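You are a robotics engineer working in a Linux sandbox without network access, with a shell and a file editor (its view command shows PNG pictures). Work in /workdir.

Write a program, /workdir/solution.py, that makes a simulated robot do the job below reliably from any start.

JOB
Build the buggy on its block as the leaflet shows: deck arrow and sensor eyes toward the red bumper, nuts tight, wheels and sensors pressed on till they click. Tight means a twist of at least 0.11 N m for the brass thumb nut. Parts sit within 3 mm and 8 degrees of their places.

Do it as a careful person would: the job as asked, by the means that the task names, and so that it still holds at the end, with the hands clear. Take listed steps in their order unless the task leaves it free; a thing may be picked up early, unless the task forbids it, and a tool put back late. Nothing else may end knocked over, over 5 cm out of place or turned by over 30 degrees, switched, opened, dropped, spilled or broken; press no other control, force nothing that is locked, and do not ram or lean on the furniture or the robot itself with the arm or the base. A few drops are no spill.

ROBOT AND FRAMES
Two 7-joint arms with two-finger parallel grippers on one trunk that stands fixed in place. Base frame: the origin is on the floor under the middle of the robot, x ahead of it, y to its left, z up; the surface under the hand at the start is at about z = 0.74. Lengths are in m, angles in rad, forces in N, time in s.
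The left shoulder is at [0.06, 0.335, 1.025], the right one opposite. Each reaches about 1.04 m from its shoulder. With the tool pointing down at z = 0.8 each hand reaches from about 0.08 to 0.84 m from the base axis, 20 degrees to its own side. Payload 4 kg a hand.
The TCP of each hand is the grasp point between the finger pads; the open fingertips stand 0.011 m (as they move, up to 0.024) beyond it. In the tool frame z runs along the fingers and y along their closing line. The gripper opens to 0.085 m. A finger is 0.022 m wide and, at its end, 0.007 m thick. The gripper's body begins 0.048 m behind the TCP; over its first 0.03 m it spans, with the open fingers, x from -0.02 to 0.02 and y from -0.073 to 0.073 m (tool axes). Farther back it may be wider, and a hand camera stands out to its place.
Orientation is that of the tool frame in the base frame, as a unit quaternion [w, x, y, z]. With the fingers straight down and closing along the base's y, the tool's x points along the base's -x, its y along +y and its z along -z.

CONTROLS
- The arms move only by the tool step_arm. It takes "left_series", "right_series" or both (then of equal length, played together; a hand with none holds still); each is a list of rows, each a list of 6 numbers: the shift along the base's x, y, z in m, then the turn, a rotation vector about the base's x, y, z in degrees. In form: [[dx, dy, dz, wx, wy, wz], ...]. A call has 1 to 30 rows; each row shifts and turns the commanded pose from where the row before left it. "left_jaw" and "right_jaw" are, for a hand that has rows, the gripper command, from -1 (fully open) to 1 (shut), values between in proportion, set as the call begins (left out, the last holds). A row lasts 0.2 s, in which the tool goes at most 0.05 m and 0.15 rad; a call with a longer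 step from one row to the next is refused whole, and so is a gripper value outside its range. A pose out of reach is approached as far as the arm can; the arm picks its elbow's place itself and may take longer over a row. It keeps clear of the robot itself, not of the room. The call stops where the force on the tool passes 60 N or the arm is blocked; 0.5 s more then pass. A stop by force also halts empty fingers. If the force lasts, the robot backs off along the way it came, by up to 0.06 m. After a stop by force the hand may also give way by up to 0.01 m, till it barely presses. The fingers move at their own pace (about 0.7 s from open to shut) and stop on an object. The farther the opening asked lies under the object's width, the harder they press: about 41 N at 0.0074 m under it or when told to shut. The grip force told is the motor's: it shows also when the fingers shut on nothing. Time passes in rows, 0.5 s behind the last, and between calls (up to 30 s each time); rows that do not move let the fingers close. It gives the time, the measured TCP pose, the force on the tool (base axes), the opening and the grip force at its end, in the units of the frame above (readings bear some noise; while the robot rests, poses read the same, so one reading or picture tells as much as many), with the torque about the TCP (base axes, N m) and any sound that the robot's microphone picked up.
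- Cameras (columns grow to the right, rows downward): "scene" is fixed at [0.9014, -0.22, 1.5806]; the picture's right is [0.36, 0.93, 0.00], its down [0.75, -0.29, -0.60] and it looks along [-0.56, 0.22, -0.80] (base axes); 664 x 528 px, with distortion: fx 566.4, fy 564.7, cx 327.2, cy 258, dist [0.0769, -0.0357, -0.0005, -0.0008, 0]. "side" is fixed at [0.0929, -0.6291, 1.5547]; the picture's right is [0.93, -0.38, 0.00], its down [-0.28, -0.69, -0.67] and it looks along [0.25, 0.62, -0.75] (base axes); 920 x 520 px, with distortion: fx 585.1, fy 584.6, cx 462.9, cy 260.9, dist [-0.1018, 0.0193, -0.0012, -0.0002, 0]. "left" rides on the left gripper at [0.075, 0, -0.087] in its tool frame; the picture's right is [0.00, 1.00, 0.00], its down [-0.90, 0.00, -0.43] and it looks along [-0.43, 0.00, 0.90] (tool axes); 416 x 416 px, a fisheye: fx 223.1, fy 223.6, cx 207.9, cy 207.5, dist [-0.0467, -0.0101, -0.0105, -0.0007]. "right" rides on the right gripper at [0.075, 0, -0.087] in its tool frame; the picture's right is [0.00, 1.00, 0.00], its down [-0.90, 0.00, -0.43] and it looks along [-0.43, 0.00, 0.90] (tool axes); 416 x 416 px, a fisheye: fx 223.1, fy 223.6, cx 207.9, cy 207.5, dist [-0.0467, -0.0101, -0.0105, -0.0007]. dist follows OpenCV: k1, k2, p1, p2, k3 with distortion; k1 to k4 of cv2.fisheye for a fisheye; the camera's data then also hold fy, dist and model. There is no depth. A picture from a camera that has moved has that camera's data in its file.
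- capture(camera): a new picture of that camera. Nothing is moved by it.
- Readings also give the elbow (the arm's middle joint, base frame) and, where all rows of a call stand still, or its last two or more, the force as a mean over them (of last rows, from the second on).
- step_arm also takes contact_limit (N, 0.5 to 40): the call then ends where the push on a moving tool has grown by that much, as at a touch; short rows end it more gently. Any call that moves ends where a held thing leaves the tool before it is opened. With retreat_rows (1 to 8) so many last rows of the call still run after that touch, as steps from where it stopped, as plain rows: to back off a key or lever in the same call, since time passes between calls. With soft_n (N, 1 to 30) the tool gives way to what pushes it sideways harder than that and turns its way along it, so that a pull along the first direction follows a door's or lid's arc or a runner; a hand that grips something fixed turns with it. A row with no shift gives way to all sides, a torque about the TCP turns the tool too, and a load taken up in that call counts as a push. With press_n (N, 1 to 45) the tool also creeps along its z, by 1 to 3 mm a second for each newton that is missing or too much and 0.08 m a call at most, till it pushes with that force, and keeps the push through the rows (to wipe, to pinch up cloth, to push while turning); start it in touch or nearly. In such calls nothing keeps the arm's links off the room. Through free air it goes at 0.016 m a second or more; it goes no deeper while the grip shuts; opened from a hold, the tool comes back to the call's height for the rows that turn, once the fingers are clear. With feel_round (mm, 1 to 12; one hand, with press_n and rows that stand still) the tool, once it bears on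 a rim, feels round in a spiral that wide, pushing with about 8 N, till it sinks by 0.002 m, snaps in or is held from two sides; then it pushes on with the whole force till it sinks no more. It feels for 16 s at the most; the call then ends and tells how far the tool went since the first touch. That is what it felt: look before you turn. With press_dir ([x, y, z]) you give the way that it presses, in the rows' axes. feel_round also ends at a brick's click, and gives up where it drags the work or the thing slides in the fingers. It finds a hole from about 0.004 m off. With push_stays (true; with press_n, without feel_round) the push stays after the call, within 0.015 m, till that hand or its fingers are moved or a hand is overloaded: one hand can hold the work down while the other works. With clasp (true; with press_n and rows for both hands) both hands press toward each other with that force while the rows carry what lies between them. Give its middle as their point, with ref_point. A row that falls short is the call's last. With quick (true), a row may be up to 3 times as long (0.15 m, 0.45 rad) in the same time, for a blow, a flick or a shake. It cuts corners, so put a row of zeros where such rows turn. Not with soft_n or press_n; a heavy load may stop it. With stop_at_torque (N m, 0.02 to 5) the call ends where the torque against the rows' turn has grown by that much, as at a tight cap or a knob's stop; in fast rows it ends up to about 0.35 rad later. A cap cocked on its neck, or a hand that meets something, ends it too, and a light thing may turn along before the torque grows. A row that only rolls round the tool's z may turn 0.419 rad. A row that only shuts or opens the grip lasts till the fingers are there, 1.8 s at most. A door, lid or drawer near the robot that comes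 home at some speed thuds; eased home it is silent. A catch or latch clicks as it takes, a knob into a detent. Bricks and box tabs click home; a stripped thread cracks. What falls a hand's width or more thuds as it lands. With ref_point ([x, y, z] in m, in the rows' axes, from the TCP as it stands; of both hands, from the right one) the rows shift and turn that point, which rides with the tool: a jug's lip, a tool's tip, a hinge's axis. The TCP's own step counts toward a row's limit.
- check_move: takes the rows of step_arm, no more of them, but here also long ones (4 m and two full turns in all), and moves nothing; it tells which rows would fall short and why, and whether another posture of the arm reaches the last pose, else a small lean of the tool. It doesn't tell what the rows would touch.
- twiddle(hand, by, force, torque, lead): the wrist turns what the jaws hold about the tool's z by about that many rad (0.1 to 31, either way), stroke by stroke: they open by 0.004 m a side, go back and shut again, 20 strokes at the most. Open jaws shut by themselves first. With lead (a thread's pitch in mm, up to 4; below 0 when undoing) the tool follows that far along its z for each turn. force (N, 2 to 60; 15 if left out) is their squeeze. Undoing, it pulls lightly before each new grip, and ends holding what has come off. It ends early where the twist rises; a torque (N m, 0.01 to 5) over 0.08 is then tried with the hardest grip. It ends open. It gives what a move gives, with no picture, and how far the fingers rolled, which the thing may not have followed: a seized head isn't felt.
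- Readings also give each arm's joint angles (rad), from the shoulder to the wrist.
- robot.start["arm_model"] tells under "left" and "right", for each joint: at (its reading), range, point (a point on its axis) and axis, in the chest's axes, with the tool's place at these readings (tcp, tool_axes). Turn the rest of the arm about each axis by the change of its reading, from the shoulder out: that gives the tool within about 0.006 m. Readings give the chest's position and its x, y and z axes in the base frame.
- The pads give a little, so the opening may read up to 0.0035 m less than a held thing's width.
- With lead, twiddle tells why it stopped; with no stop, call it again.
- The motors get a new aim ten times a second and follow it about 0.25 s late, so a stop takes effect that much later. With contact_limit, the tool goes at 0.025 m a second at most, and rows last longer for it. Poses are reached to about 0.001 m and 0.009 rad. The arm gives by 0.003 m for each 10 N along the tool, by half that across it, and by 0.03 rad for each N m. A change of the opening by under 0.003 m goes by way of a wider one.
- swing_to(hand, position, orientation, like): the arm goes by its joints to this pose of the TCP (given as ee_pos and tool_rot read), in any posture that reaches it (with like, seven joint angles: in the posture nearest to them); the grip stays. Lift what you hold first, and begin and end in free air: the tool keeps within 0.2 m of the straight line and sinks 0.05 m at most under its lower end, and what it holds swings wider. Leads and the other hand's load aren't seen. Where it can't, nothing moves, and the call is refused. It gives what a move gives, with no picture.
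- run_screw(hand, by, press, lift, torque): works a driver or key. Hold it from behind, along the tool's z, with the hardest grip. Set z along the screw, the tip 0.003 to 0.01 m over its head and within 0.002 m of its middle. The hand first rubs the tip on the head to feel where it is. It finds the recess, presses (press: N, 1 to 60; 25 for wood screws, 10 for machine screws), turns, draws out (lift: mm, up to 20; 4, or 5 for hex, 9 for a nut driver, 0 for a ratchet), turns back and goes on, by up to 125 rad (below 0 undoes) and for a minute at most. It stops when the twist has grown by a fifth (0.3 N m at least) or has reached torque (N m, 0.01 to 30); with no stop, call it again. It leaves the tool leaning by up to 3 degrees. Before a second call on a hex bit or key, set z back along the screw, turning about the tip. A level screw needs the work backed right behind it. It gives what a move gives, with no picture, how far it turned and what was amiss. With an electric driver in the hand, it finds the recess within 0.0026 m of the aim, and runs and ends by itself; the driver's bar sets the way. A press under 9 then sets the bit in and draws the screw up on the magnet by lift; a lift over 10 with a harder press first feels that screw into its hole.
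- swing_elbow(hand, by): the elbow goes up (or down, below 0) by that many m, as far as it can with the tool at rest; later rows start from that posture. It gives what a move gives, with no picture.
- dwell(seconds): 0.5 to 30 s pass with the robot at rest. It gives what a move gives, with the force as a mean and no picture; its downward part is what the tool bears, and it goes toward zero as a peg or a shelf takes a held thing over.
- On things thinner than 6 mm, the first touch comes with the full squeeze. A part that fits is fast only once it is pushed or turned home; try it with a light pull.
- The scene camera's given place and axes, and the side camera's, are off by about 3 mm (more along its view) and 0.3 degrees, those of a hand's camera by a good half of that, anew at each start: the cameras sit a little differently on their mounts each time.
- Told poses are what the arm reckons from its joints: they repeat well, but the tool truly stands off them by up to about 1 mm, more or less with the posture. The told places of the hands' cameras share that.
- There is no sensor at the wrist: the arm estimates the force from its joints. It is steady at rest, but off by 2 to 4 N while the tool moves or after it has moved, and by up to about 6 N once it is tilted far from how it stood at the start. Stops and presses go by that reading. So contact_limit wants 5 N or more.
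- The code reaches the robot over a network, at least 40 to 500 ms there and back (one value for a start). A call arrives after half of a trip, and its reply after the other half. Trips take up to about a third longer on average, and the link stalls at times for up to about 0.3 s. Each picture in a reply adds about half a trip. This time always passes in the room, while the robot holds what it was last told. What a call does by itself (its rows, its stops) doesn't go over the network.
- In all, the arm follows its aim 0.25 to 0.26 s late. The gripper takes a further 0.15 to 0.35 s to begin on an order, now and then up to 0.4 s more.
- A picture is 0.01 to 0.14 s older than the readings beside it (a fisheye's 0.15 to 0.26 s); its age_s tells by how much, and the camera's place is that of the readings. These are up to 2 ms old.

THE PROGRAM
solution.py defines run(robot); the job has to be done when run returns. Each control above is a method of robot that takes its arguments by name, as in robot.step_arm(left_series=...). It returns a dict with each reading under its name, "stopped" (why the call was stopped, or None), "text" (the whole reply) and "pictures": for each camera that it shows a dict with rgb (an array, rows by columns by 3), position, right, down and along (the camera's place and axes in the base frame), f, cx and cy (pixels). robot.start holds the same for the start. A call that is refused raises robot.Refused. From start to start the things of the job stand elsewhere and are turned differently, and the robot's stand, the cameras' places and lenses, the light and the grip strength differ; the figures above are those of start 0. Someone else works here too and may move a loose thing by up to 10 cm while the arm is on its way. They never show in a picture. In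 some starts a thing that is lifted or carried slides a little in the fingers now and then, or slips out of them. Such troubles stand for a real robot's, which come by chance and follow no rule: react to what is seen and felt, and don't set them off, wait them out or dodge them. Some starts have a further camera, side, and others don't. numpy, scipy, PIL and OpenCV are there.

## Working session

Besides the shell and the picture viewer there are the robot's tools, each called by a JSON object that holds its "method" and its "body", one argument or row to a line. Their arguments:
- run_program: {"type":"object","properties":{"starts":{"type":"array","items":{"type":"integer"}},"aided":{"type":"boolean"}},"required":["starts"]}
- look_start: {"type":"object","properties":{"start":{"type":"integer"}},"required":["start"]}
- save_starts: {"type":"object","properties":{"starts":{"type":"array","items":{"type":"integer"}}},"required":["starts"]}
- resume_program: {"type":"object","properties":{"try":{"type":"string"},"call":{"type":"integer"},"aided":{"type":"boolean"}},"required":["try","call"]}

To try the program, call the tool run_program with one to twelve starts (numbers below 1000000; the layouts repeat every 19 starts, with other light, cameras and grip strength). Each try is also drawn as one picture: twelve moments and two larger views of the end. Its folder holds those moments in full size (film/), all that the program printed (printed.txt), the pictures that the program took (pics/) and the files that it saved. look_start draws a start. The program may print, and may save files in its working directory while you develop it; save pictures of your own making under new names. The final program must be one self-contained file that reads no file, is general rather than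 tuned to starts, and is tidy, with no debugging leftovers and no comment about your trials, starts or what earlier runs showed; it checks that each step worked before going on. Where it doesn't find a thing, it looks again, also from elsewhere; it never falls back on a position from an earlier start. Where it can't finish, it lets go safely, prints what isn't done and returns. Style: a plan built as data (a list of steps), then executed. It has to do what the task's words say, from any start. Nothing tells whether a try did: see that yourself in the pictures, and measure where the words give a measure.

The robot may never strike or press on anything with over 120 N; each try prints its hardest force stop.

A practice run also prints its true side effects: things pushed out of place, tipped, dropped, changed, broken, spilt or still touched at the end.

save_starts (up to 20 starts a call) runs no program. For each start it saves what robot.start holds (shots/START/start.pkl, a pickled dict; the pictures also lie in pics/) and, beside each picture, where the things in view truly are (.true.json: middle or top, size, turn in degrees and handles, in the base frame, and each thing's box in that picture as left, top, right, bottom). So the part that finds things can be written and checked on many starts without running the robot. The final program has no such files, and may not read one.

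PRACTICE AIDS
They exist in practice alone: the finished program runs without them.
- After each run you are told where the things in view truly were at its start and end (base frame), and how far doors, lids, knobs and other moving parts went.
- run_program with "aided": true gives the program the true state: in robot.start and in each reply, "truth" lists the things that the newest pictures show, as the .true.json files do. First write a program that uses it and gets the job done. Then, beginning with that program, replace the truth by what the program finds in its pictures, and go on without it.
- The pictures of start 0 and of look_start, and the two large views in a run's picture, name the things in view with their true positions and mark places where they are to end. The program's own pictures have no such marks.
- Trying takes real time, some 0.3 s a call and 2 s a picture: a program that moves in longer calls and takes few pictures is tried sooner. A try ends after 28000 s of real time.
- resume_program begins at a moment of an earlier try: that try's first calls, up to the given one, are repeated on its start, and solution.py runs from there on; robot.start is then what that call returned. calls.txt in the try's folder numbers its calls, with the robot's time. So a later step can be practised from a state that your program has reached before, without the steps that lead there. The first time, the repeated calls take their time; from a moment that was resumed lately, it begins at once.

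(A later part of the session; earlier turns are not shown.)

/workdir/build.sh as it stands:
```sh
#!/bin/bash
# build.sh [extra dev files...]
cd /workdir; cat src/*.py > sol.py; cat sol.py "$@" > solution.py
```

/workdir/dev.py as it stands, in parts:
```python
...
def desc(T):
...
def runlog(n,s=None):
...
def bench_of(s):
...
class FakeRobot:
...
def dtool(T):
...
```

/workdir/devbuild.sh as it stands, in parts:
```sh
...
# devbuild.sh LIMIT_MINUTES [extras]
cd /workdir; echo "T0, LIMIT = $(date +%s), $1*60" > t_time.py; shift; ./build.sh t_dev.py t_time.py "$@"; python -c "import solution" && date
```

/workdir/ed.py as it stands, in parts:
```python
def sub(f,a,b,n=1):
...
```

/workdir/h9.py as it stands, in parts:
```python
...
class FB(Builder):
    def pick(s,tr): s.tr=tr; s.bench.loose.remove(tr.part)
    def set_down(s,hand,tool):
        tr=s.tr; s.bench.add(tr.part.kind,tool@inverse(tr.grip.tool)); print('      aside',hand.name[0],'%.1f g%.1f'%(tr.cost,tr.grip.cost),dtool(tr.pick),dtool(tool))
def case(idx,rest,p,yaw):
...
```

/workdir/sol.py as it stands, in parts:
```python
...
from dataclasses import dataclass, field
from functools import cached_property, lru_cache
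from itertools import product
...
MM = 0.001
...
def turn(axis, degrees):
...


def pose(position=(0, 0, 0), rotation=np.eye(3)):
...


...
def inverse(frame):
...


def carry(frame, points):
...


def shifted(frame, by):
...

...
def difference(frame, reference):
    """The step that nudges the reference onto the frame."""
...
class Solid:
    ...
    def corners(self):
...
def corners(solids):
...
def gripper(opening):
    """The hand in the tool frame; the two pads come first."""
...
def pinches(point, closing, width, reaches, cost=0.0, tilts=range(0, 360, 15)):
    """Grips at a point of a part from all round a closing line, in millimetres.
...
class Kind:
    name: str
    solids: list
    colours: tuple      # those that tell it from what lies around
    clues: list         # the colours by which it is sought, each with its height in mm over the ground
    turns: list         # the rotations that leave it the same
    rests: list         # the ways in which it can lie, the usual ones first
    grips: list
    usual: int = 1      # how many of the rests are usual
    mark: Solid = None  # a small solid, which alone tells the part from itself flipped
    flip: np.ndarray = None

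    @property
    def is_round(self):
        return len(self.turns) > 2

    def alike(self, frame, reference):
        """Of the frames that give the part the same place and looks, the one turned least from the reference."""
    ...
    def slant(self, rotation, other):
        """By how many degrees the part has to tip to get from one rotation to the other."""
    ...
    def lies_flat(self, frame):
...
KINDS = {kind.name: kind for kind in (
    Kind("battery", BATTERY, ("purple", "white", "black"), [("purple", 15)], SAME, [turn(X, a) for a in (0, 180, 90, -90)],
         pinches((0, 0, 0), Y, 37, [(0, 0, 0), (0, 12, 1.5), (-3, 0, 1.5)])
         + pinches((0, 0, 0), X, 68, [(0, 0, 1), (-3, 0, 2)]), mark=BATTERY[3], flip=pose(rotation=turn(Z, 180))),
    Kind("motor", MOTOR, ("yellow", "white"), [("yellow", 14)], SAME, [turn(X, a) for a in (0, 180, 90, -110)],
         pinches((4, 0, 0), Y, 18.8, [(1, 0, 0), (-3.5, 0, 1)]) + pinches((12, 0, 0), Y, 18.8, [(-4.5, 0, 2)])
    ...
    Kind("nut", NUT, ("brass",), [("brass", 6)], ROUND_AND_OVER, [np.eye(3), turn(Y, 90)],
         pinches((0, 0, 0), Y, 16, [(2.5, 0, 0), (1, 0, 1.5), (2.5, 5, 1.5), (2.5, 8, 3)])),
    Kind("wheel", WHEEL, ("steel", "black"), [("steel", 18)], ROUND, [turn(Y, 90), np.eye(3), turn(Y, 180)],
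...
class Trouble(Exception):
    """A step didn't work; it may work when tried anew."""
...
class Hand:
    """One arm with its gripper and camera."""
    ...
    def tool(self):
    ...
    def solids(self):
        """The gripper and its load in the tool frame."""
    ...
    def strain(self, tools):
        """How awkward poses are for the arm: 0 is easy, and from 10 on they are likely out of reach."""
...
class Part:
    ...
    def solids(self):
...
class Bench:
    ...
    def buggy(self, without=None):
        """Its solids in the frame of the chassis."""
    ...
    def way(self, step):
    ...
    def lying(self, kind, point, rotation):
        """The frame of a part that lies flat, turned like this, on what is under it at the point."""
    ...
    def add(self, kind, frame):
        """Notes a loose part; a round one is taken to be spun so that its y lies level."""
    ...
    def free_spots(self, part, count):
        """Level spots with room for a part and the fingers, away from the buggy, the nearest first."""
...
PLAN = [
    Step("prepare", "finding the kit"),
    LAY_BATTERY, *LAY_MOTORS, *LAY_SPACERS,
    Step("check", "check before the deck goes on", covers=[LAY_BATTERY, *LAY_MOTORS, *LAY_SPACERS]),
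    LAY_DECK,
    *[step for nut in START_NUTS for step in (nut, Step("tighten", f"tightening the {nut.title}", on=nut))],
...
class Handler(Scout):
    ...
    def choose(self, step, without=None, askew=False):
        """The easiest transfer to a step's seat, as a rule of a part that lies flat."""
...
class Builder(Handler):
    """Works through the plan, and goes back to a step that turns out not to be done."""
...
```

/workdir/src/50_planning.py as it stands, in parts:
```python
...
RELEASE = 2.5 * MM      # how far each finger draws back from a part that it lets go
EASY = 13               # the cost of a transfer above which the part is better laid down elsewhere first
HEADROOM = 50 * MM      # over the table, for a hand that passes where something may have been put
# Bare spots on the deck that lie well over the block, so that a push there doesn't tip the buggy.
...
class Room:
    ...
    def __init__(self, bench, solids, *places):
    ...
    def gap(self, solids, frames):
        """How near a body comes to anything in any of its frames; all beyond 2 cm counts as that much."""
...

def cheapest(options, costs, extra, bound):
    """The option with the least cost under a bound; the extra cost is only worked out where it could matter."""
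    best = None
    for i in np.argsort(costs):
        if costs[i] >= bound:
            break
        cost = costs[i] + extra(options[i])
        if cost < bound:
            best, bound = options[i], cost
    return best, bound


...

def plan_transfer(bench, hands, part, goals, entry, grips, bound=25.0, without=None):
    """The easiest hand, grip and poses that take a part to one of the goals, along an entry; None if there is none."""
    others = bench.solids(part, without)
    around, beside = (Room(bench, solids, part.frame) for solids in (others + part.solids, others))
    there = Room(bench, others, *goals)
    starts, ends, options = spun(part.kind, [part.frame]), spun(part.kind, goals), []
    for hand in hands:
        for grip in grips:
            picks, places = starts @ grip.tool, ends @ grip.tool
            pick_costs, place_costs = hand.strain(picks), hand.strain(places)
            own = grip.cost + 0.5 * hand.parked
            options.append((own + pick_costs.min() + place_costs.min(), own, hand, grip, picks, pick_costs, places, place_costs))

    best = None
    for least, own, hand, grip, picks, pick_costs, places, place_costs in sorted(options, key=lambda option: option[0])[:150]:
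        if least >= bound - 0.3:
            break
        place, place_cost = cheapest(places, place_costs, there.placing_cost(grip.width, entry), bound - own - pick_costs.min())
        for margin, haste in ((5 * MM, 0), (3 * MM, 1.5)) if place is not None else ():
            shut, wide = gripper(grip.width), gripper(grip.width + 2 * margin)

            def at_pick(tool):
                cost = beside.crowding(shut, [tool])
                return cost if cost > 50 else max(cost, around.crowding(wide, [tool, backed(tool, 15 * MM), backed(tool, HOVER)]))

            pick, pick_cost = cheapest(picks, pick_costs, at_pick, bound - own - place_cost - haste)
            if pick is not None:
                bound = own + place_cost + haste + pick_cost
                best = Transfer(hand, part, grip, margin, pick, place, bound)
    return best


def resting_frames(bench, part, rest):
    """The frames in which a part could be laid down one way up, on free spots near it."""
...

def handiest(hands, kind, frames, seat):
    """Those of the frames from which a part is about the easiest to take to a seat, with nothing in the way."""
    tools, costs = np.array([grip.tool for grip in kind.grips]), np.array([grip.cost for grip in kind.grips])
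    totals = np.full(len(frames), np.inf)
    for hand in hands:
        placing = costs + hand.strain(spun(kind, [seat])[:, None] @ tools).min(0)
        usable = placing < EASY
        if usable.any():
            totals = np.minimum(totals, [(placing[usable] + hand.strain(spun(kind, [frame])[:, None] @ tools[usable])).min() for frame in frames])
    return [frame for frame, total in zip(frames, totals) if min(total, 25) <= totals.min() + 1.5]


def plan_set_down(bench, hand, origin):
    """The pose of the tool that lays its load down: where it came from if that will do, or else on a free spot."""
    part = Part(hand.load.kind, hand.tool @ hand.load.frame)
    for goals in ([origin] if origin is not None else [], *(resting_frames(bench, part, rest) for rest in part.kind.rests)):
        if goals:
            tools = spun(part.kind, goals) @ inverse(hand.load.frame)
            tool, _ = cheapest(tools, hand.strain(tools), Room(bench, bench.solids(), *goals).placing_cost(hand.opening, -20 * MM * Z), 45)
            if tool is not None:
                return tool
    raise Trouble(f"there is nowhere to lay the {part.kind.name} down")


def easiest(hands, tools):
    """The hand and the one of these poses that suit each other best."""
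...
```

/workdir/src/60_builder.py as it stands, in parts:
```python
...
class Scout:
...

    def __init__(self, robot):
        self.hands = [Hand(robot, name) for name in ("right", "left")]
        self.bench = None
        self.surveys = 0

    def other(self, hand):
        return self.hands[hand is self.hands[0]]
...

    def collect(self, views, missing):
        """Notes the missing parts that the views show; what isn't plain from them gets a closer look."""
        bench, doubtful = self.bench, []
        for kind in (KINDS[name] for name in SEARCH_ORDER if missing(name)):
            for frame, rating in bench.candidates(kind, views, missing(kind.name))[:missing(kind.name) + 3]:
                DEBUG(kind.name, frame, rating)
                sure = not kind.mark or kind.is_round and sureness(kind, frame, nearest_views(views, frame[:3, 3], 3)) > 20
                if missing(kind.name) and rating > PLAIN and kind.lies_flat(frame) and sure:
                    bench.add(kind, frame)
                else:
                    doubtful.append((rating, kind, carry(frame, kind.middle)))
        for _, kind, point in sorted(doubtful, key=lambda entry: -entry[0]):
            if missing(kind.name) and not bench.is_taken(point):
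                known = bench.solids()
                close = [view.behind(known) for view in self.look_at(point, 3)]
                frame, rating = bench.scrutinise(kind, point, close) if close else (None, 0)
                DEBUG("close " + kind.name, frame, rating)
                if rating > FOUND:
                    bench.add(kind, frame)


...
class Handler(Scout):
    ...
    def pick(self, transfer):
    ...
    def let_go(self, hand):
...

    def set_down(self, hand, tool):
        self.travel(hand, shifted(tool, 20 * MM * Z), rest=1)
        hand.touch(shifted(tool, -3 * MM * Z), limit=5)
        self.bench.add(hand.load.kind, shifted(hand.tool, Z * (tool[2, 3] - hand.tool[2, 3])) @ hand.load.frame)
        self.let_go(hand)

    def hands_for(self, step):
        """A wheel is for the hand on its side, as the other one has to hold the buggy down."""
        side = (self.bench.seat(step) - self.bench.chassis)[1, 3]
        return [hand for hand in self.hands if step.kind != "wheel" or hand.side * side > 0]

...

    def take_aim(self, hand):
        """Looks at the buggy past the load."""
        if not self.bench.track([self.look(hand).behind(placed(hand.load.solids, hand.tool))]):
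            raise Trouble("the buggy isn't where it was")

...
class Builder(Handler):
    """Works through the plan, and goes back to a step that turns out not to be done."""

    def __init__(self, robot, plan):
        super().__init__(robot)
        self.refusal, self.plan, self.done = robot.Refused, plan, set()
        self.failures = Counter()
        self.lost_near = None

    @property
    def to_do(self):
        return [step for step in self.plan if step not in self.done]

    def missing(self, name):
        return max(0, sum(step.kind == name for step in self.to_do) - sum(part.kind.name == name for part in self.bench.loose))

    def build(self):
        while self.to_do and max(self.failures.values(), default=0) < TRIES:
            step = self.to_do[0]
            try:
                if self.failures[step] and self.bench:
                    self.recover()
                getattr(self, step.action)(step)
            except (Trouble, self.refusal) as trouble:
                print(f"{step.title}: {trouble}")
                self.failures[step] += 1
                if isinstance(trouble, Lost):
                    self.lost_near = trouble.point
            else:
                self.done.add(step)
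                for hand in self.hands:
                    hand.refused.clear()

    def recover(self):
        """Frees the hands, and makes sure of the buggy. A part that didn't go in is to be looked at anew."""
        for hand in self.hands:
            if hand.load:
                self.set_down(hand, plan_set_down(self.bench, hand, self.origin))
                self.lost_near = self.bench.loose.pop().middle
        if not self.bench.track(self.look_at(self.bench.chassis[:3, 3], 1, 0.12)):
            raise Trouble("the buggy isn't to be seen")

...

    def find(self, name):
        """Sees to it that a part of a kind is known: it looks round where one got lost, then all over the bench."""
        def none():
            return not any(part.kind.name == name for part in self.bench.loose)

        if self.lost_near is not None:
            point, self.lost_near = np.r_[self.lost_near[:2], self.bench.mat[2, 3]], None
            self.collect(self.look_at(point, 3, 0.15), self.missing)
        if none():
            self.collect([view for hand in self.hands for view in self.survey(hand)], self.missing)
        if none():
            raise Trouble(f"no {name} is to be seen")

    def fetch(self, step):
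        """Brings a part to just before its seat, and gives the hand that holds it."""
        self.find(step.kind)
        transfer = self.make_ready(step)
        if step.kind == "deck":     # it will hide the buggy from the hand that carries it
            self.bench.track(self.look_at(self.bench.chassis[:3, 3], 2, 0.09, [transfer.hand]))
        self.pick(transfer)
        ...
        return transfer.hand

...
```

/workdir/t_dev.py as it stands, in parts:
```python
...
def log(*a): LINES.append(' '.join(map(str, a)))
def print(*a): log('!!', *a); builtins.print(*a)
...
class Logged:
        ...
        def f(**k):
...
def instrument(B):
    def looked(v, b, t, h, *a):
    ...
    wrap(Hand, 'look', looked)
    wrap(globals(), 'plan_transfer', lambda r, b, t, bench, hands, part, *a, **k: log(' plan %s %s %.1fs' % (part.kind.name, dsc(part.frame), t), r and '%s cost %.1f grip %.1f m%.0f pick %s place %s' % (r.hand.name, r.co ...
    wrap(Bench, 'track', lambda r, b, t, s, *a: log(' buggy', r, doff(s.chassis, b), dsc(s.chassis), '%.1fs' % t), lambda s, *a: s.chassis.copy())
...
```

View /workdir/start0/pics/000_scene.png

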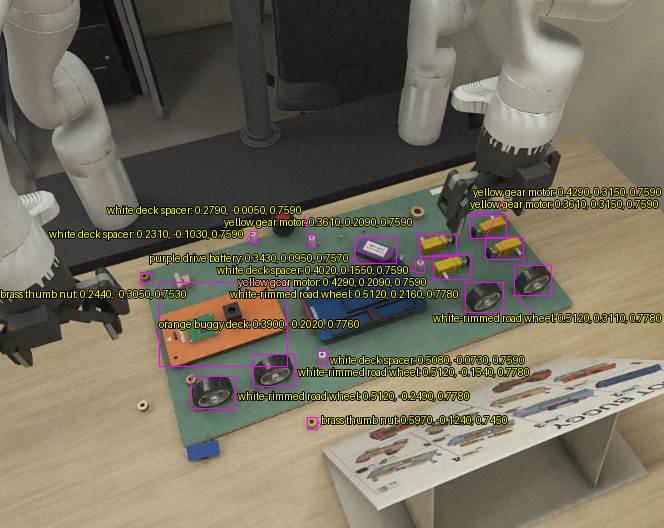

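```bash
cd /workdir && cat ed.py && python - <<'EOF'
from ed import sub
sub('10','''         pinches((2, 0, 13), Y, 45, [(7, 0, 0), (7, 4, 0.5), (4, 0, 1), (4, 5, 1.5), (1, 7, 3)]), usual=2,''',
'''         pinches((2, 0, 13), Y, 45, [(7, 0, 0), (4, 0, 0.5), (4, 5, 0.5), (2, 6, 1.5)], tilts=np.arange(-120, 121, 7.5))
         + pinches((8, 0, 13), Y, 43.5, [(4, 0, 2), (3, 6, 2), (1.5, 6, 3)], tilts=np.arange(-120, 121, 7.5)), usual=2,''')
sub('50','''def spun(kind, frames):''','''def scraping(tools, opening, floor):
    """The cost of tool poses in which the hand would come too near a floor of that height."""
    lowest = (tools[..., 2, :3] @ outline(opening).T).min(-1) + tools[..., 2, 3]
    return 50 * (lowest < floor + 0.5 * MM)


def spun(kind, frames):''')
sub('10','''@dataclass(eq=False)
class Grip:''','''@lru_cache(maxsize=None)
def outline(opening):
    """The hand's outermost corners."""
    points = corners(gripper(opening))
    return points[ConvexHull(points).vertices]


@dataclass(eq=False)
class Grip:''')
sub('00','''from scipy.spatial.transform''','''from scipy.spatial import ConvexHull
from scipy.spatial.transform''')
sub('50','''    starts, ends, options = spun(part.kind, [part.frame]), spun(part.kind, goals), []
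    for hand in hands:
        for grip in grips:
            picks, places = starts @ grip.tool, ends @ grip.tool
            pick_costs, place_costs = hand.strain(picks), hand.strain(places)
            own = grip.cost + 0.5 * hand.parked
''','''    starts, ends, options = spun(part.kind, [part.frame]), spun(part.kind, goals), []
    start_floor, end_floors = (np.minimum((frames[:, 2, :3] @ corners(part.kind.solids).T).min(1) + frames[:, 2, 3], bench.mat[2, 3])
                               for frames in (starts, ends))
    for grip in grips:
        picks, places = starts @ grip.tool, ends @ grip.tool
        at_start = scraping(picks, grip.width, start_floor)
        for hand in hands if at_start.min() == 0 else ():
            pick_costs = hand.strain(picks) + at_start
            place_costs = hand.strain(places) + scraping(places, grip.width, end_floors)
            own = grip.cost + 0.5 * hand.parked
''')
EOF
./build.sh; cat > h11.py <<'EOF'
from dev import *
import time,sys
vs,S=runlog(14,7)
b=bench_of(S['s21']); B=Builder(FakeRobot(7),PLAN); B.bench=b; step=PLAN[26]; K=KINDS['sonar']
for st in PLAN[:26]:
    if st.kind and st not in b.mounted: b.mounted[st]=Part(KINDS[st.kind],st.seat)
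print(desc(b.chassis),desc(b.mat))
for rest in K.rests:
  for p in [(.37,-.22),(.37,.1)]:
    for yaw in range(0,360,45):
        b.loose=[]; b.add(K,b.lying(K,np.array([*p,.76]),turn(Z,yaw)@rest)); t=time.time()
        tr=B.choose(step)
        print(rest[2,0].round(),p,yaw,tr and '%s %.1f g%.1f m%.0f %s %s'%(tr.hand.name[0],tr.cost,tr.grip.cost,tr.margin*1000,dtool(tr.pick),dtool(tr.place)),'%.0fs'%(time.time()-t),flush=True)
EOF
python h11.py
```

```text
def sub(f,a,b,n=1):
    f='src/'+[g for g in __import__('os').listdir('src') if g.startswith(f)][0] if f[0].isdigit() else f
    s=open(f).read(); assert s.count(a)>=1,(f,a); assert n!=1 or s.count(a)==1,(f,a,s.count(a)); open(f,'w').write(s.replace(a,b))
(485.1 -19.5 775.5) yaw -90.14 tilt 0.00 (445.2 -20.2 748.5) yaw -90.06 tilt 0.00
-1.0 (0.37, -0.22) 0 r 8.3 g0.5 m5 [ 384. -220.  774.] y180 l[ 0. 45.] [485. -84. 832.] y90 l[-45.   0.] 0s
-1.0 (0.37, -0.22) 45 l 8.2 g0.5 m5 [ 380. -210.  774.] y45 l[-32.  32.] [485. -84. 832.] y-90 l[-45.   0.] 0s
-1.0 (0.37, -0.22) 90 r 10.3 g1.5 m5 [ 370. -206.  776.] y-90 l[-45.   0.] [485. -82. 833.] y90 l[-45.   0.] 1s
-1.0 (0.37, -0.22) 135 r 11.9 g1.5 m5 [ 360. -210.  776.] y-45 l[-32. -32.] [485. -82. 833.] y90 l[-45.   0.] 0s
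-1.0 (0.37, -0.22) 180 l 8.9 g0.5 m5 [ 356. -220.  774.] y180 l[ -0. -45.] [485. -84. 832.] y-90 l[-45.   0.] 0s
-1.0 (0.37, -0.22) 225 l 20.1 g0.5 m5 [ 362. -228.  775.] y45 l[ 27. -27.] [485. -83. 830.] y90 l[-52.   0.] 1s
-1.0 (0.37, -0.22) 270 r 8.3 g0.5 m5 [ 370. -234.  774.] y90 l[45. -0.] [485. -84. 832.] y90 l[-45.   0.] 0s
-1.0 (0.37, -0.22) 315 None 2s
-1.0 (0.37, 0.1) 0 None 3s
-1.0 (0.37, 0.1) 45 l 7.7 g1.5 m5 [380. 110. 776.] y-135 l[-32.  32.] [485. -82. 833.] y90 l[-45.   0.] 0s
-1.0 (0.37, 0.1) 90 l 6.9 g0.5 m5 [370. 114. 774.] y-90 l[-45.   0.] [485. -84. 832.] y90 l[-45.   0.] 0s
-1.0 (0.37, 0.1) 135 r 7.9 g0.5 m5 [360. 110. 774.] y135 l[-32. -32.] [485. -84. 832.] y-90 l[-45.   0.] 0s
-1.0 (0.37, 0.1) 180 r 8.6 g0.5 m5 [356. 100. 774.] y-0 l[ -0. -45.] [485. -84. 832.] y90 l[-45.   0.] 0s
-1.0 (0.37, 0.1) 225 l 6.4 g0.5 m5 [360.  90. 774.] y45 l[ 32. -32.] [485. -84. 832.] y90 l[-45.   0.] 0s
-1.0 (0.37, 0.1) 270 None 3s
-1.0 (0.37, 0.1) 315 None 3s
1.0 (0.37, -0.22) 0 None 0s
1.0 (0.37, -0.22) 45 None 0s
1.0 (0.37, -0.22) 90 r 10.6 g3.0 m5 [ 370. -235.  776.] y90 l[45. -0.] [ 485. -124.  833.] y-90 l[45. -0.] 0s
1.0 (0.37, -0.22) 135 None 0s
1.0 (0.37, -0.22) 180 r 10.6 g3.0 m5 [ 385. -220.  776.] y180 l[ 0. 45.] [ 485. -124.  833.] y-90 l[45. -0.] 0s
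1.0 (0.37, -0.22) 225 r 15.3 g3.0 m5 [ 381. -209.  776.] y45 l[-32.  32.] [ 485. -124.  833.] y90 l[45. -0.] 0s
1.0 (0.37, -0.22) 270 r 13.0 g3.0 m5 [ 370. -205.  776.] y-90 l[-45.   0.] [ 485. -124.  833.] y-90 l[45. -0.] 0s
1.0 (0.37, -0.22) 315 r 12.3 g3.0 m5 [ 359. -209.  776.] y-45 l[-32. -32.] [ 485. -124.  833.] y-90 l[45. -0.] 0s
1.0 (0.37, 0.1) 0 r 11.0 g3.0 m5 [355. 100. 776.] y0 l[  0. -45.] [ 485. -124.  833.] y-90 l[45. -0.] 0s
1.0 (0.37, 0.1) 45 r 11.3 g3.0 m5 [359.  89. 776.] y45 l[ 32. -32.] [ 485. -124.  833.] y-90 l[45. -0.] 0s
1.0 (0.37, 0.1) 90 None 0s
1.0 (0.37, 0.1) 135 None 1s
1.0 (0.37, 0.1) 180 None 0s
1.0 (0.37, 0.1) 225 None 0s
1.0 (0.37, 0.1) 270 None 0s
1.0 (0.37, 0.1) 315 r 9.9 g2.0 m5 [359. 111. 774.] y135 l[-37. -37.] [ 485. -122.  834.] y90 l[37. -0.] 0s
```

```bash
cd /workdir && python - <<'EOF'
from ed import sub
s=open('src/50_planning.py').read()
a=s.index('def handiest'); b=s.index('def plan_set_down')
s=s[:a]+'''def handiest(kind, frames, onward):
    """Those of the frames from which a part's onward transfer would be about the easiest."""
    costs = []
    for frame in frames:
        transfer = onward(Part(kind, frame), min(costs + [HARD]) + 2)
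        costs.append(transfer.cost if transfer else np.inf)
    return [frame for frame, cost in zip(frames, costs) if cost <= min(costs + [HARD]) + 2]


'''+s[b:]
s=s.replace('''def plan_transfer(bench, hands, part, goals, entry, grips, bound=25.0, without=None):
    """The easiest hand, grip and poses that take a part to one of the goals, along an entry; None if there is none."""
    others = bench.solids(part, without)
''','''def plan_transfer(bench, hands, grips, goals, entry, without, part, bound):
    """The easiest hand, grip and poses that take a part to one of the goals, along an entry; None if there is none."""
    others = bench.solids(part, without)
''')
s=s.replace('''EASY = 13               # the cost of a transfer above which the part is better laid down elsewhere first
''','''EASY, HARD = 12, 22     # the costs of a transfer above which the part is better laid down first, and it isn't tried
''')
s=s.replace('''    for i in np.argsort(costs):
        if costs[i] >= bound:
            break''','''    for i in np.argsort(costs)[:patience]:
        if costs[i] >= bound:
            break''').replace('def cheapest(options, costs, extra, bound):','def cheapest(options, costs, extra, bound, patience=None):')
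s=s.replace('bound - own - pick_costs.min())','bound - own - pick_costs.min(), 12)').replace('bound - own - place_cost - haste)','bound - own - place_cost - haste, 12)')
open('src/50_planning.py','w').write(s)
s=open('src/60_builder.py').read()
a=s.index('    def hands_for'); b=s.index('    def take_aim')
s=s[:a]+'''    def to_seat(self, step, without=None):
        """The planner of transfers to a step's seat. A wheel is for the hand on its side; a nut is gripped straight."""
        seat, entry = self.bench.seat(step), self.bench.way(step) * (step.depth + 10) * MM
        hands = [hand for hand in self.hands if step.kind != "wheel" or hand.side * (seat - self.bench.chassis)[1, 3] > 0]
        grips = [grip for grip in KINDS[step.kind].grips if step.kind != "nut" or np.allclose(grip.tool[:2, 2:], 0)]
        return partial(plan_transfer, self.bench, hands, grips, [seat], entry, without)

    def move_aside(self, part, step=None):
        """Lays a part on a free spot, as far along on its way to a step's seat as one move brings it; tells whether it did."""
        kind, wanted = part.kind, self.bench.seat(step) if step else part.frame
        onward = step and self.to_seat(step, part)
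        for rest in sorted(kind.rests + kind.topples, key=lambda rest: round(kind.slant(rest, wanted[:3, :3]) / 30)):
            goals = resting_frames(self.bench, part, rest)
            if step and not any(rest is topple for topple in kind.topples):
                goals = handiest(kind, goals, onward)
            if goals:
                onward = partial(plan_transfer, self.bench, self.hands, kind.grips, goals, -20 * MM * Z, part)
                transfer = onward(part, HARD)
                if transfer:
                    self.pick(transfer)
                    self.set_down(transfer.hand, transfer.place)
                    return True
        return False

    def choose(self, step, without=None, askew=False):
        """The easiest transfer to a step's seat, as a rule of a part that lies flat."""
        kind, seat, best = KINDS[step.kind], self.bench.seat(step), None

        def effort(part):
            off = difference(kind.alike(seat, part.frame), part.frame)
            return np.linalg.norm(off[:3]) + np.linalg.norm(off[3:]) / 5

        for part in sorted((part for part in self.bench.loose if part.kind is kind and part is not without), key=effort):
            if (askew or kind.lies_flat(part.frame)) and not (best and best.cost < 5):
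                best = self.to_seat(step, without)(part, best.cost if best else HARD) or best
        return best

    def make_ready(self, step):
        """Moves what is in the way, or lays the part down better, till there is a transfer for a step."""
        bench, kind, seat = self.bench, KINDS[step.kind], self.bench.seat(step)
        path = np.vstack([carry(shifted(seat, -bench.way(step) * back * MM), kind.skin) for back in (0, step.depth + 16)])
        for moves in range(6):
            self.find(step.kind)
            nuisances = [part for part in bench.loose if min(solid.gap(path).min() for solid in part.solids) < 3 * MM]
            transfer = None if nuisances else self.choose(step)
            if transfer and (transfer.cost < EASY or moves):
                return transfer
            own = [part for part in bench.loose if part.kind is kind]
            places = np.array([seat[:3, 3]] + [part.middle for part in own])
            if not (nuisances or transfer) and any(kind.lies_flat(part.frame) for part in own):
                nuisances = [part for part in bench.loose if np.linalg.norm(places - part.middle, axis=1).min() < 0.08 and self.choose(step, part)]
            if not (any(self.move_aside(part) for part in nuisances) or any(self.move_aside(part, step) for part in own)):
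                break
        transfer = self.choose(step, askew=True)
        if transfer is None:
            raise Trouble(f"no hand can bring a {kind.name} to its place")
        return transfer

'''+s[b:]
s=s.replace('''        self.find(step.kind)
        transfer = self.make_ready(step)
''','''        transfer = self.make_ready(step)
''')
# find/missing move to where Handler can use them
s=s.replace('''        self.bench.add(hand.load.kind, shifted(hand.tool, Z * (tool[2, 3] - hand.tool[2, 3])) @ hand.load.frame)
        self.let_go(hand)
''','''        kind, frame = hand.load.kind, shifted(hand.tool, Z * (tool[2, 3] - hand.tool[2, 3])) @ hand.load.frame
        if trusted and kind.lies_flat(frame):
            self.bench.add(kind, frame)
        else:
            self.lost_near = carry(frame, kind.middle)
        self.let_go(hand)
''').replace('''    def set_down(self, hand, tool):
''','''    def set_down(self, hand, tool, trusted=True):
        """Lays the load down. If it topples, or the hold on it isn't trusted, it is to be looked for there."""
''').replace('''                self.set_down(hand, plan_set_down(self.bench, hand, self.origin))
                self.lost_near = self.bench.loose.pop().middle
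''','''                self.set_down(hand, plan_set_down(self.bench, hand, self.origin), trusted=False)
''').replace('''        """Frees the hands, and makes sure of the buggy. A part that didn't go in is to be looked at anew."""''','''        """Frees the hands, and makes sure of the buggy."""''')
a=s.index('    def find(self, name)'); b=s.index('    def fetch')
find=s[a:b]; s=s[:a]+s[b:]
a=s.index('    @property\n    def to_do'); b=s.index('    def build(')
todo=s[a:b]; s=s[:a]+s[b:]
s=s.replace('''    def __init__(self, robot):
        self.hands = [Hand(robot, name) for name in ("right", "left")]
        self.bench = None
        self.surveys = 0

''','''    def __init__(self, robot, plan):
        self.hands = [Hand(robot, name) for name in ("right", "left")]
        self.plan, self.done = plan, set()
        self.bench = None
        self.surveys = 0
        self.lost_near = None   # where to look first for a part that got lost

'''+todo)
s=s.replace('''        super().__init__(robot)
        self.refusal, self.plan, self.done = robot.Refused, plan, set()
        self.failures = Counter()
        self.lost_near = None
''','''        super().__init__(robot, plan)
        self.refusal, self.failures = robot.Refused, Counter()
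''')
s=s.replace('''                    bench.add(kind, frame)


# ---''','''                    bench.add(kind, frame)

'''+find.rstrip('\n')+'''


# ---''')
s=s.replace('def collect(self, views, missing):','def collect(self, views):').replace(', self.missing)',')').replace('bench, doubtful = self.bench, []','bench, missing, doubtful = self.bench, self.missing, []')
open('src/60_builder.py','w').write(s)
sub('00','import cached_property, lru_cache','import cached_property, lru_cache, partial')
sub('10','''    mark: Solid = None''','''    topples: list = field(default_factory=list)     # ways to lay it down from which it falls into its usual rest
    mark: Solid = None''')
sub('10','''(2.5, 5, 1.5), (2.5, 8, 3)])),''','''(2.5, 5, 1.5), (2.5, 8, 3)]), topples=[turn(Y, 30)]),''')
sub('t_dev.py',"lambda r, b, t, bench, hands, part, *a, **k: log(","lambda r, b, t, bench, hands, grips, goals, entry, without, part, bound: part in bench.loose and log(")
sub('h9.py','''    def set_down(s,hand,tool):
        tr=s.tr; s.bench.add(tr.part.kind,tool@inverse(tr.grip.tool)); print(''','''    def find(s,n): pass
    def set_down(s,hand,tool):
        tr=s.tr; k=tr.part.kind; f=tool@inverse(tr.grip.tool); f=f if k.lies_flat(f) else s.bench.lying(k,f[:3,3],k.rests[0]); s.bench.add(k,f); print(''')
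EOF
./build.sh; (timeout 560 python h9.py 1 26 27 6 12 > h9a.txt 2>&1 &); timeout 560 python h9.py 2 1 2 21 23 > h9b.txt 2>&1; cat h9a.txt h9b.txt
```

```text
sonar [-1.  0.  0.] (0.37, 0.1) 184 -> r 8.6 g0.5 [356.  99. 774.] y4 l[  3. -45.] [485. -84. 832.] y90 l[-45.   0.] 0s
sonar [1. 0. 0.] (0.6, 0) 342 -> FAIL no hand can bring a sonar to its place 19s
scanner [0. 0. 1.] (0.36, -0.15) 51 -> r 0.3 g0.0 [ 360. -150.  782.] y-150 l[0. 0.] [485.  -1. 853.] y-135 l[0. 0.] 0s
      aside r 5.8 g0.0 [600.  -0. 785.] y161 l[ 0. -0.] [488. 144. 775.] y171 l[-18. -58.]
scanner [-1.  0.  0.] (0.6, 0) 341 -> l 0.5 g0.0 [504. 140. 782.] y180 l[ 0. 15.] [482.   1. 852.] y135 l[-11. -11.] 7s
      aside r 6.9 g0.0 [ 363. -160.  777.] y105 l[43. 12.] [ 337. -110.  780.] y126 l[-45. -12.]
scanner [-0.  0. -1.] (0.36, -0.15) 112 -> r 5.9 g0.0 [ 345. -129.  781.] y120 l[39. 22.] [490. -10. 849.] y-60 l[39. 22.] 13s
scanner [-0.5  0.   0.9] (0.6, 0) 152 -> l 0.5 g0.0 [597.   2. 782.] y152 l[ -7. -13.] [489.  -1. 852.] y180 l[ 0. 15.] 0s
front left spacer [0. 0. 1.] (0.37, 0.1) 297 -> r 0.2 g0.0 [370. 100. 782.] y-120 l[0. 0.] [ 523. -104.  809.] y-90 l[0. 0.] 0s
      aside r 10.4 g2.0 [357. 108. 774.] y147 l[-25. -38.] [365. 101. 775.] y105 l[43. 12.]
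front left spacer [-1.  0.  0.] (0.37, 0.1) 147 -> r 0.8 g0.0 [360. 120. 782.] y-120 l[ 0. -0.] [ 523. -104.  809.] y-90 l[0. 0.] 5s
front left nut [0. 0. 1.] (0.46, 0.17) 197 -> l 1.1 g0.0 [460. 170. 775.] y165 l[0. 0.] [ 525. -105.  829.] y135 l[0. 0.] 0s
      aside l 6.8 g1.5 [ 349. -152.  775.] y9 l[  7. -44.] [ 380. -150.  776.] y90 l[-15.   0.]
front left nut [-1.  0.  0.] (0.36, -0.15) 9 -> r 0.6 g0.0 [ 380. -160.  775.] y-150 l[ 0. -0.] [ 525. -105.  829.] y-150 l[ 0. -0.] 2s
battery [0. 0. 1.] (0.6, 0) 94 -> r 1.0 g0.0 [600.   0. 780.] y94 l[0. 0.] [485. -20. 807.] y-90 l[ 0. -0.] 0s
      aside l 20.1 g1.0 [ 368. -148.  772.] y-163 l[-9. 29.] [ 308. -167.  775.] y-150 l[ 30. -52.]
      aside l 10.8 g1.0 [ 330. -154.  779.] y30 l[-22.  39.] [ 320. -148.  770.] y-90 l[-45.   0.]
battery [ 0.  0. -1.] (0.36, -0.15) 107 -> r 2.1 g0.0 [ 320. -160.  780.] y180 l[ 0. -0.] [485. -20. 807.] y90 l[ 0. -0.] 12s
      aside l 9.1 g1.0 [359.  95. 779.] y23 l[ 18. -41.] [ 330. -154.  770.] y30 l[-22.  39.]
battery [0. 1. 0.] (0.37, 0.1) 293 -> r 1.5 g0.0 [ 320. -160.  780.] y-60 l[ 0. -0.] [485. -20. 807.] y-90 l[ 0. -0.] 5s
      aside r 11.0 g2.0 [362. 112. 781.] y123 l[-38. -25.] [ 313. -208.  772.] y-60 l[-39. -22.]
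battery [ 0. -1.  0.] (0.37, 0.1) 33 -> r 2.1 g1.5 [ 326. -217.  783.] y-150 l[-7. 13.] [485. -14. 810.] y-90 l[-15.   0.] 5s
front left motor [0. 0. 1.] (0.37, 0.1) 216 -> r 1.4 g1.0 [362. 103. 787.] y-144 l[0. 0.] [528. -63. 814.] y-90 l[0. 0.] 0s
      aside r 0.6 g0.0 [606.  -5. 782.] y-98 l[ 0. -0.] [480. 132. 782.] y-150 l[ 0. -0.]
      aside l 13.8 g3.5 [477. 146. 773.] y-60 l[-39. -22.] [460. 174. 772.] y90 l[-45.   0.]
      aside r 11.9 g3.5 [460. 150. 775.] y90 l[30. -0.] [451. 165. 769.] y150 l[-30. -52.]
front left motor [ 0.  0. -1.] (0.6, 0) 262 -> l 1.3 g1.0 [468. 160. 787.] y-120 l[ 0. -0.] [528. -63. 814.] y90 l[0. 0.] 39s
      aside l 5.5 g3.5 [595.   2. 777.] y157 l[ -6. -14.] [480. 145. 777.] y90 l[-15.   0.]
      aside r 11.1 g3.5 [480. 130. 775.] y90 l[30. -0.] [471. 145. 769.] y150 l[-30. -52.]
front left motor [0. 1. 0.] (0.6, 0) 67 -> l 1.3 g1.0 [488. 140. 787.] y-120 l[ 0. -0.] [528. -63. 814.] y90 l[0. 0.] 21s
      aside r 17.3 g3.5 [602.  -6. 789.] y-71 l[24.  8.] [442. 150. 773.] y30 l[ 22. -39.]
      aside l 13.1 g3.5 [466. 163. 773.] y30 l[-22.  39.] [460. 174. 772.] y-90 l[-45.   0.]
      aside r 11.9 g3.5 [460. 150. 775.] y90 l[30. -0.] [451. 165. 769.] y150 l[-30. -52.]
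front left motor [ 0.  -0.9 -0.3] (0.6, 0) 19 -> l 1.3 g1.0 [468. 160. 787.] y-120 l[ 0. -0.] [528. -63. 814.] y90 l[0. 0.] 39s
front left wheel [-1.  0.  0.] (0.46, 0.17) 98 -> r 2.5 g0.0 [461. 166. 785.] y98 l[15.  2.] [555. -83. 793.] y-178 l[15. 15.] 1s
      aside r 8.9 g2.0 [ 361. -155.  771.] y105 l[43. 12.] [ 336. -110.  783.] y126 l[-45. -12.]
front left wheel [0. 0. 1.] (0.36, -0.15) 236 -> r 0.5 g0.0 [ 343. -121.  785.] y120 l[-7. 13.] [553. -81. 793.] y180 l[ 0. -0.] 6s
      aside r 7.0 g1.0 [361.  98. 771.] y15 l[ 12. -43.] [430. 146. 787.] y150 l[-23. -39.]
front left wheel [-0.  0. -1.] (0.37, 0.1) 202 -> r 0.3 g0.0 [438. 141. 785.] y-30 l[-0. -0.] [553. -81. 793.] y180 l[ 0. -0.] 7s
rear left wheel [-1.  0.  0.] (0.37, 0.1) 54 -> l 0.3 g0.0 [369.  98. 785.] y54 l[ 0. -0.] [554.  42. 793.] y180 l[ 0. -0.] 0s
      aside r 7.8 g2.0 [455. 171. 771.] y-15 l[-12. -43.] [469. 161. 783.] y-174 l[-12. -45.]
rear left wheel [0. 0. 1.] (0.46, 0.17) 155 -> l 0.0 g0.0 [482. 160. 785.] y180 l[-0. -0.] [554.  42. 793.] y180 l[ 0. -0.] 7s
      aside r 6.9 g1.0 [451. 172. 771.] y-15 l[-12. -43.] [466. 150. 787.] y-60 l[39. 22.]
rear left wheel [-0.  0. -1.] (0.46, 0.17) 240 -> l 0.1 g0.0 [461. 158. 785.] y120 l[0. 0.] [554.  42. 793.] y180 l[ 0. -0.] 8s
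```

```bash
cd /workdir && cat > h12.py <<'EOF'
from dev import *
import time,sys
vs,S=runlog(14,7)
b=bench_of(S['s21']); B=Builder(FakeRobot(7),PLAN); B.bench=b; step=PLAN[26]; K=KINDS['sonar']
for st in PLAN[:26]:
    if st.kind and st not in b.mounted: b.mounted[st]=Part(KINDS[st.kind],st.seat)
b.loose=[q for q in b.loose if q.kind.name=='scanner']; print([desc(q.frame) for q in b.loose])
b.add(K,b.lying(K,np.array([.6,0,.76]),turn(Z,342)@K.rests[1])); part=b.loose[-1]
print(desc(part.frame),b.free_spots(part,2))
for rest in K.rests:
    goals=resting_frames(b,part,rest)
    h=handiest(K,goals,B.to_seat(step,part)); print(len(goals),[desc(f) for f in h])
    for g in (h,goals):
        tr=g and plan_transfer(b,B.hands,K.grips,g,-.02*Z,part,part,30); print(tr and (tr.cost,dtool(tr.pick),dtool(tr.place)))
EOF
python h12.py
```

```text
[]
(607.7 -2.5 749.7) yaw -18.00 tilt 90.00 [array([0.5   , 0.14  , 0.7525]), array([0.46  , 0.14  , 0.7525])]
24 ['(495.9 133.0 760.5) yaw 54.97 tilt 90.00', '(500.0 131.9 760.5) yaw 54.97 tilt 90.00', '(504.0 133.0 760.5) yaw 54.97 tilt 90.00', '(507.0 135.9 760.5) yaw 54.97 tilt 90.00', '(455.9 133.0 760.5) yaw 54.97 tilt 90.00', '(460.0 131.9 760.5) yaw 54.97 tilt 90.00', '(467.0 135.9 760.5) yaw 54.97 tilt 90.00']
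None
None
24 ['(507.0 135.9 749.7) yaw -125.03 tilt 90.00', '(467.0 135.9 749.7) yaw -125.03 tilt 90.00']
(np.float64(2.0723883413017847), '[590.   3. 776.] y162 l[0. 0.]', '[451. 145. 776.] y150 l[ 0. -0.]')
(np.float64(2.0723883413017847), '[590.   3. 776.] y162 l[0. 0.]', '[451. 145. 776.] y150 l[ 0. -0.]')
```

```bash
cd /workdir && python - <<'EOF'
from ed import sub
s=open('src/60_builder.py').read()
a=s.index('    def move_aside'); b=s.index('    def choose')
s=s[:a]+'''    def move_aside(self, part, step=None):
        """Lays a part on a free spot, as far along its way to a step's seat as one move gets it; tells whether it did."""
        kind, wanted = part.kind, self.bench.seat(step) if step else part.frame
        planners = [self.to_seat(step, part)] if step else []

        def remoteness(rest):
            return round(kind.slant(rest, wanted[:3, :3]) / 30), kind.slant(rest, part.frame[:3, :3])

        for rest in sorted(kind.rests + kind.topples, key=remoteness):
            goals = resting_frames(self.bench, part, rest)
            if step and kind.lies_flat(pose(rotation=rest)):
                goals = next(filter(None, (handiest(kind, goals, planner) for planner in planners)), [])
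            if goals:
                planners.append(partial(plan_transfer, self.bench, self.hands, kind.grips, goals, -20 * MM * Z, part))
                transfer = planners[-1](part, HARD)
                if transfer:
                    self.pick(transfer)
                    self.set_down(transfer.hand, transfer.place)
                    return True
        return False

'''+s[b:]
open('src/60_builder.py','w').write(s)
EOF
./build.sh; (timeout 560 python h9.py 1 26 26 26 26 26 > h9a.txt 2>&1 &); timeout 560 python h9.py 3 26 26 7 8 9 > h9b.txt 2>&1; sleep 20; cat h9a.txt h9b.txt
```

```text
sonar [-1.  0.  0.] (0.37, 0.1) 184 -> r 8.6 g0.5 [356.  99. 774.] y4 l[  3. -45.] [485. -84. 832.] y90 l[-45.   0.] 0s
      aside l 2.1 g2.0 [590.   3. 776.] y162 l[0. 0.] [451. 145. 776.] y150 l[ 0. -0.]
sonar [1. 0. 0.] (0.6, 0) 342 -> r 8.4 g2.0 [446. 148. 774.] y150 l[-26. -45.] [ 485. -122.  834.] y90 l[37. -0.] 4s
      aside r 0.6 g0.0 [ 364. -145.  773.] y-129 l[-6.  5.] [ 346. -163.  773.] y150 l[4. 6.]
sonar [-1.  0.  0.] (0.36, -0.15) 51 -> r 8.3 g0.5 [ 352. -167.  774.] y150 l[23. 39.] [485. -84. 832.] y90 l[-45.   0.] 13s
      aside l 2.1 g2.0 [590.   4. 776.] y161 l[0. 0.] [451. 145. 776.] y150 l[ 0. -0.]
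sonar [1. 0. 0.] (0.6, 0) 341 -> r 8.4 g2.0 [446. 148. 774.] y150 l[-26. -45.] [ 485. -122.  834.] y90 l[37. -0.] 4s
      aside r 1.1 g0.0 [ 359. -147.  773.] y112 l[7. 3.] [ 337. -162.  773.] y-150 l[-4.  6.]
sonar [-1.  0.  0.] (0.36, -0.15) 112 -> l 8.5 g0.5 [ 328. -167.  774.] y30 l[ 22. -39.] [485. -84. 832.] y90 l[-45.   0.] 13s
      aside r 2.7 g2.0 [607.  -4. 777.] y152 l[-4. -7.] [453. 144. 777.] y-30 l[4. 6.]
sonar [1. 0. 0.] (0.6, 0) 152 -> r 8.4 g2.0 [446. 148. 774.] y150 l[-26. -45.] [ 485. -122.  834.] y90 l[37. -0.] 3s
      aside l 0.6 g0.5 [374.  91. 776.] y117 l[0. 0.] [430. 160. 776.] y180 l[ 0. -0.]
sonar [-1.  0.  0.] (0.37, 0.1) 297 -> l 6.5 g0.5 [434. 160. 774.] y180 l[ 0. 45.] [485. -84. 832.] y90 l[-45.   0.] 19s
      aside l 1.8 g0.5 [609.   5. 776.] y30 l[0. 0.] [451. 145. 776.] y150 l[ 0. -0.]
sonar [-1.  0.  0.] (0.6, 0) 30 -> r 6.4 g0.5 [448. 147. 774.] y150 l[-23. -39.] [485. -84. 832.] y-90 l[-45.   0.] 18s
      aside r 2.3 g2.0 [ 360. -147.  775.] y-95 l[-7.  1.] [ 343. -122.  775.] y150 l[4. 6.]
sonar [1. 0. 0.] (0.36, -0.15) 85 -> r 10.6 g3.0 [ 327. -113.  776.] y-30 l[-23. -39.] [ 485. -124.  833.] y-90 l[45. -0.] 3s
sonar [-1.  0.  0.] (0.36, -0.15) 288 -> r 8.3 g0.5 [ 364. -163.  774.] y108 l[43. 14.] [485. -84. 832.] y90 l[-45.   0.] 0s
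      aside l 3.1 g2.0 [610.   5. 776.] y29 l[0. 0.] [451. 145. 776.] y150 l[ 0. -0.]
sonar [1. 0. 0.] (0.6, 0) 209 -> r 8.4 g2.0 [446. 148. 774.] y150 l[-26. -45.] [ 485. -122.  834.] y90 l[37. -0.] 4s
front right spacer [0. 0. 1.] (0.36, -0.15) 33 -> r 0.7 g0.0 [ 360. -150.  782.] y-150 l[0. 0.] [ 452. -105.  809.] y-90 l[0. 0.] 0s
      aside r 10.4 g2.0 [356. 106. 774.] y155 l[-19. -41.] [365. 101. 775.] y105 l[43. 12.]
front right spacer [-1.  0.  0.] (0.37, 0.1) 155 -> l 0.5 g0.0 [360. 120. 782.] y150 l[ 0. -0.] [ 452. -105.  809.] y90 l[0. 0.] 6s
rear left spacer [0. 0. 1.] (0.46, 0.17) 172 -> l 0.1 g0.0 [460. 170. 782.] y165 l[0. 0.] [524.  68. 809.] y90 l[0. 0.] 0s
rear left spacer [-1.  0.  0.] (0.37, 0.1) 57 -> l 10.6 g2.0 [378. 113. 774.] y-123 l[-38.  25.] [534.  85. 802.] y60 l[-39.  23.] 1s
rear right spacer [0. 0. 1.] (0.46, 0.17) 264 -> l 0.1 g0.0 [460. 170. 782.] y165 l[0. 0.] [452.  68. 809.] y90 l[0. 0.] 0s
      aside l 11.8 g2.0 [ 349. -160.  774.] y-140 l[ 29. -34.] [ 355. -101.  775.] y-75 l[-43. -12.]
rear right spacer [-1.  0.  0.] (0.36, -0.15) 40 -> r 0.2 g0.0 [ 360. -120.  782.] y-150 l[ 0. -0.] [452.  68. 809.] y-90 l[0. 0.] 4s
```

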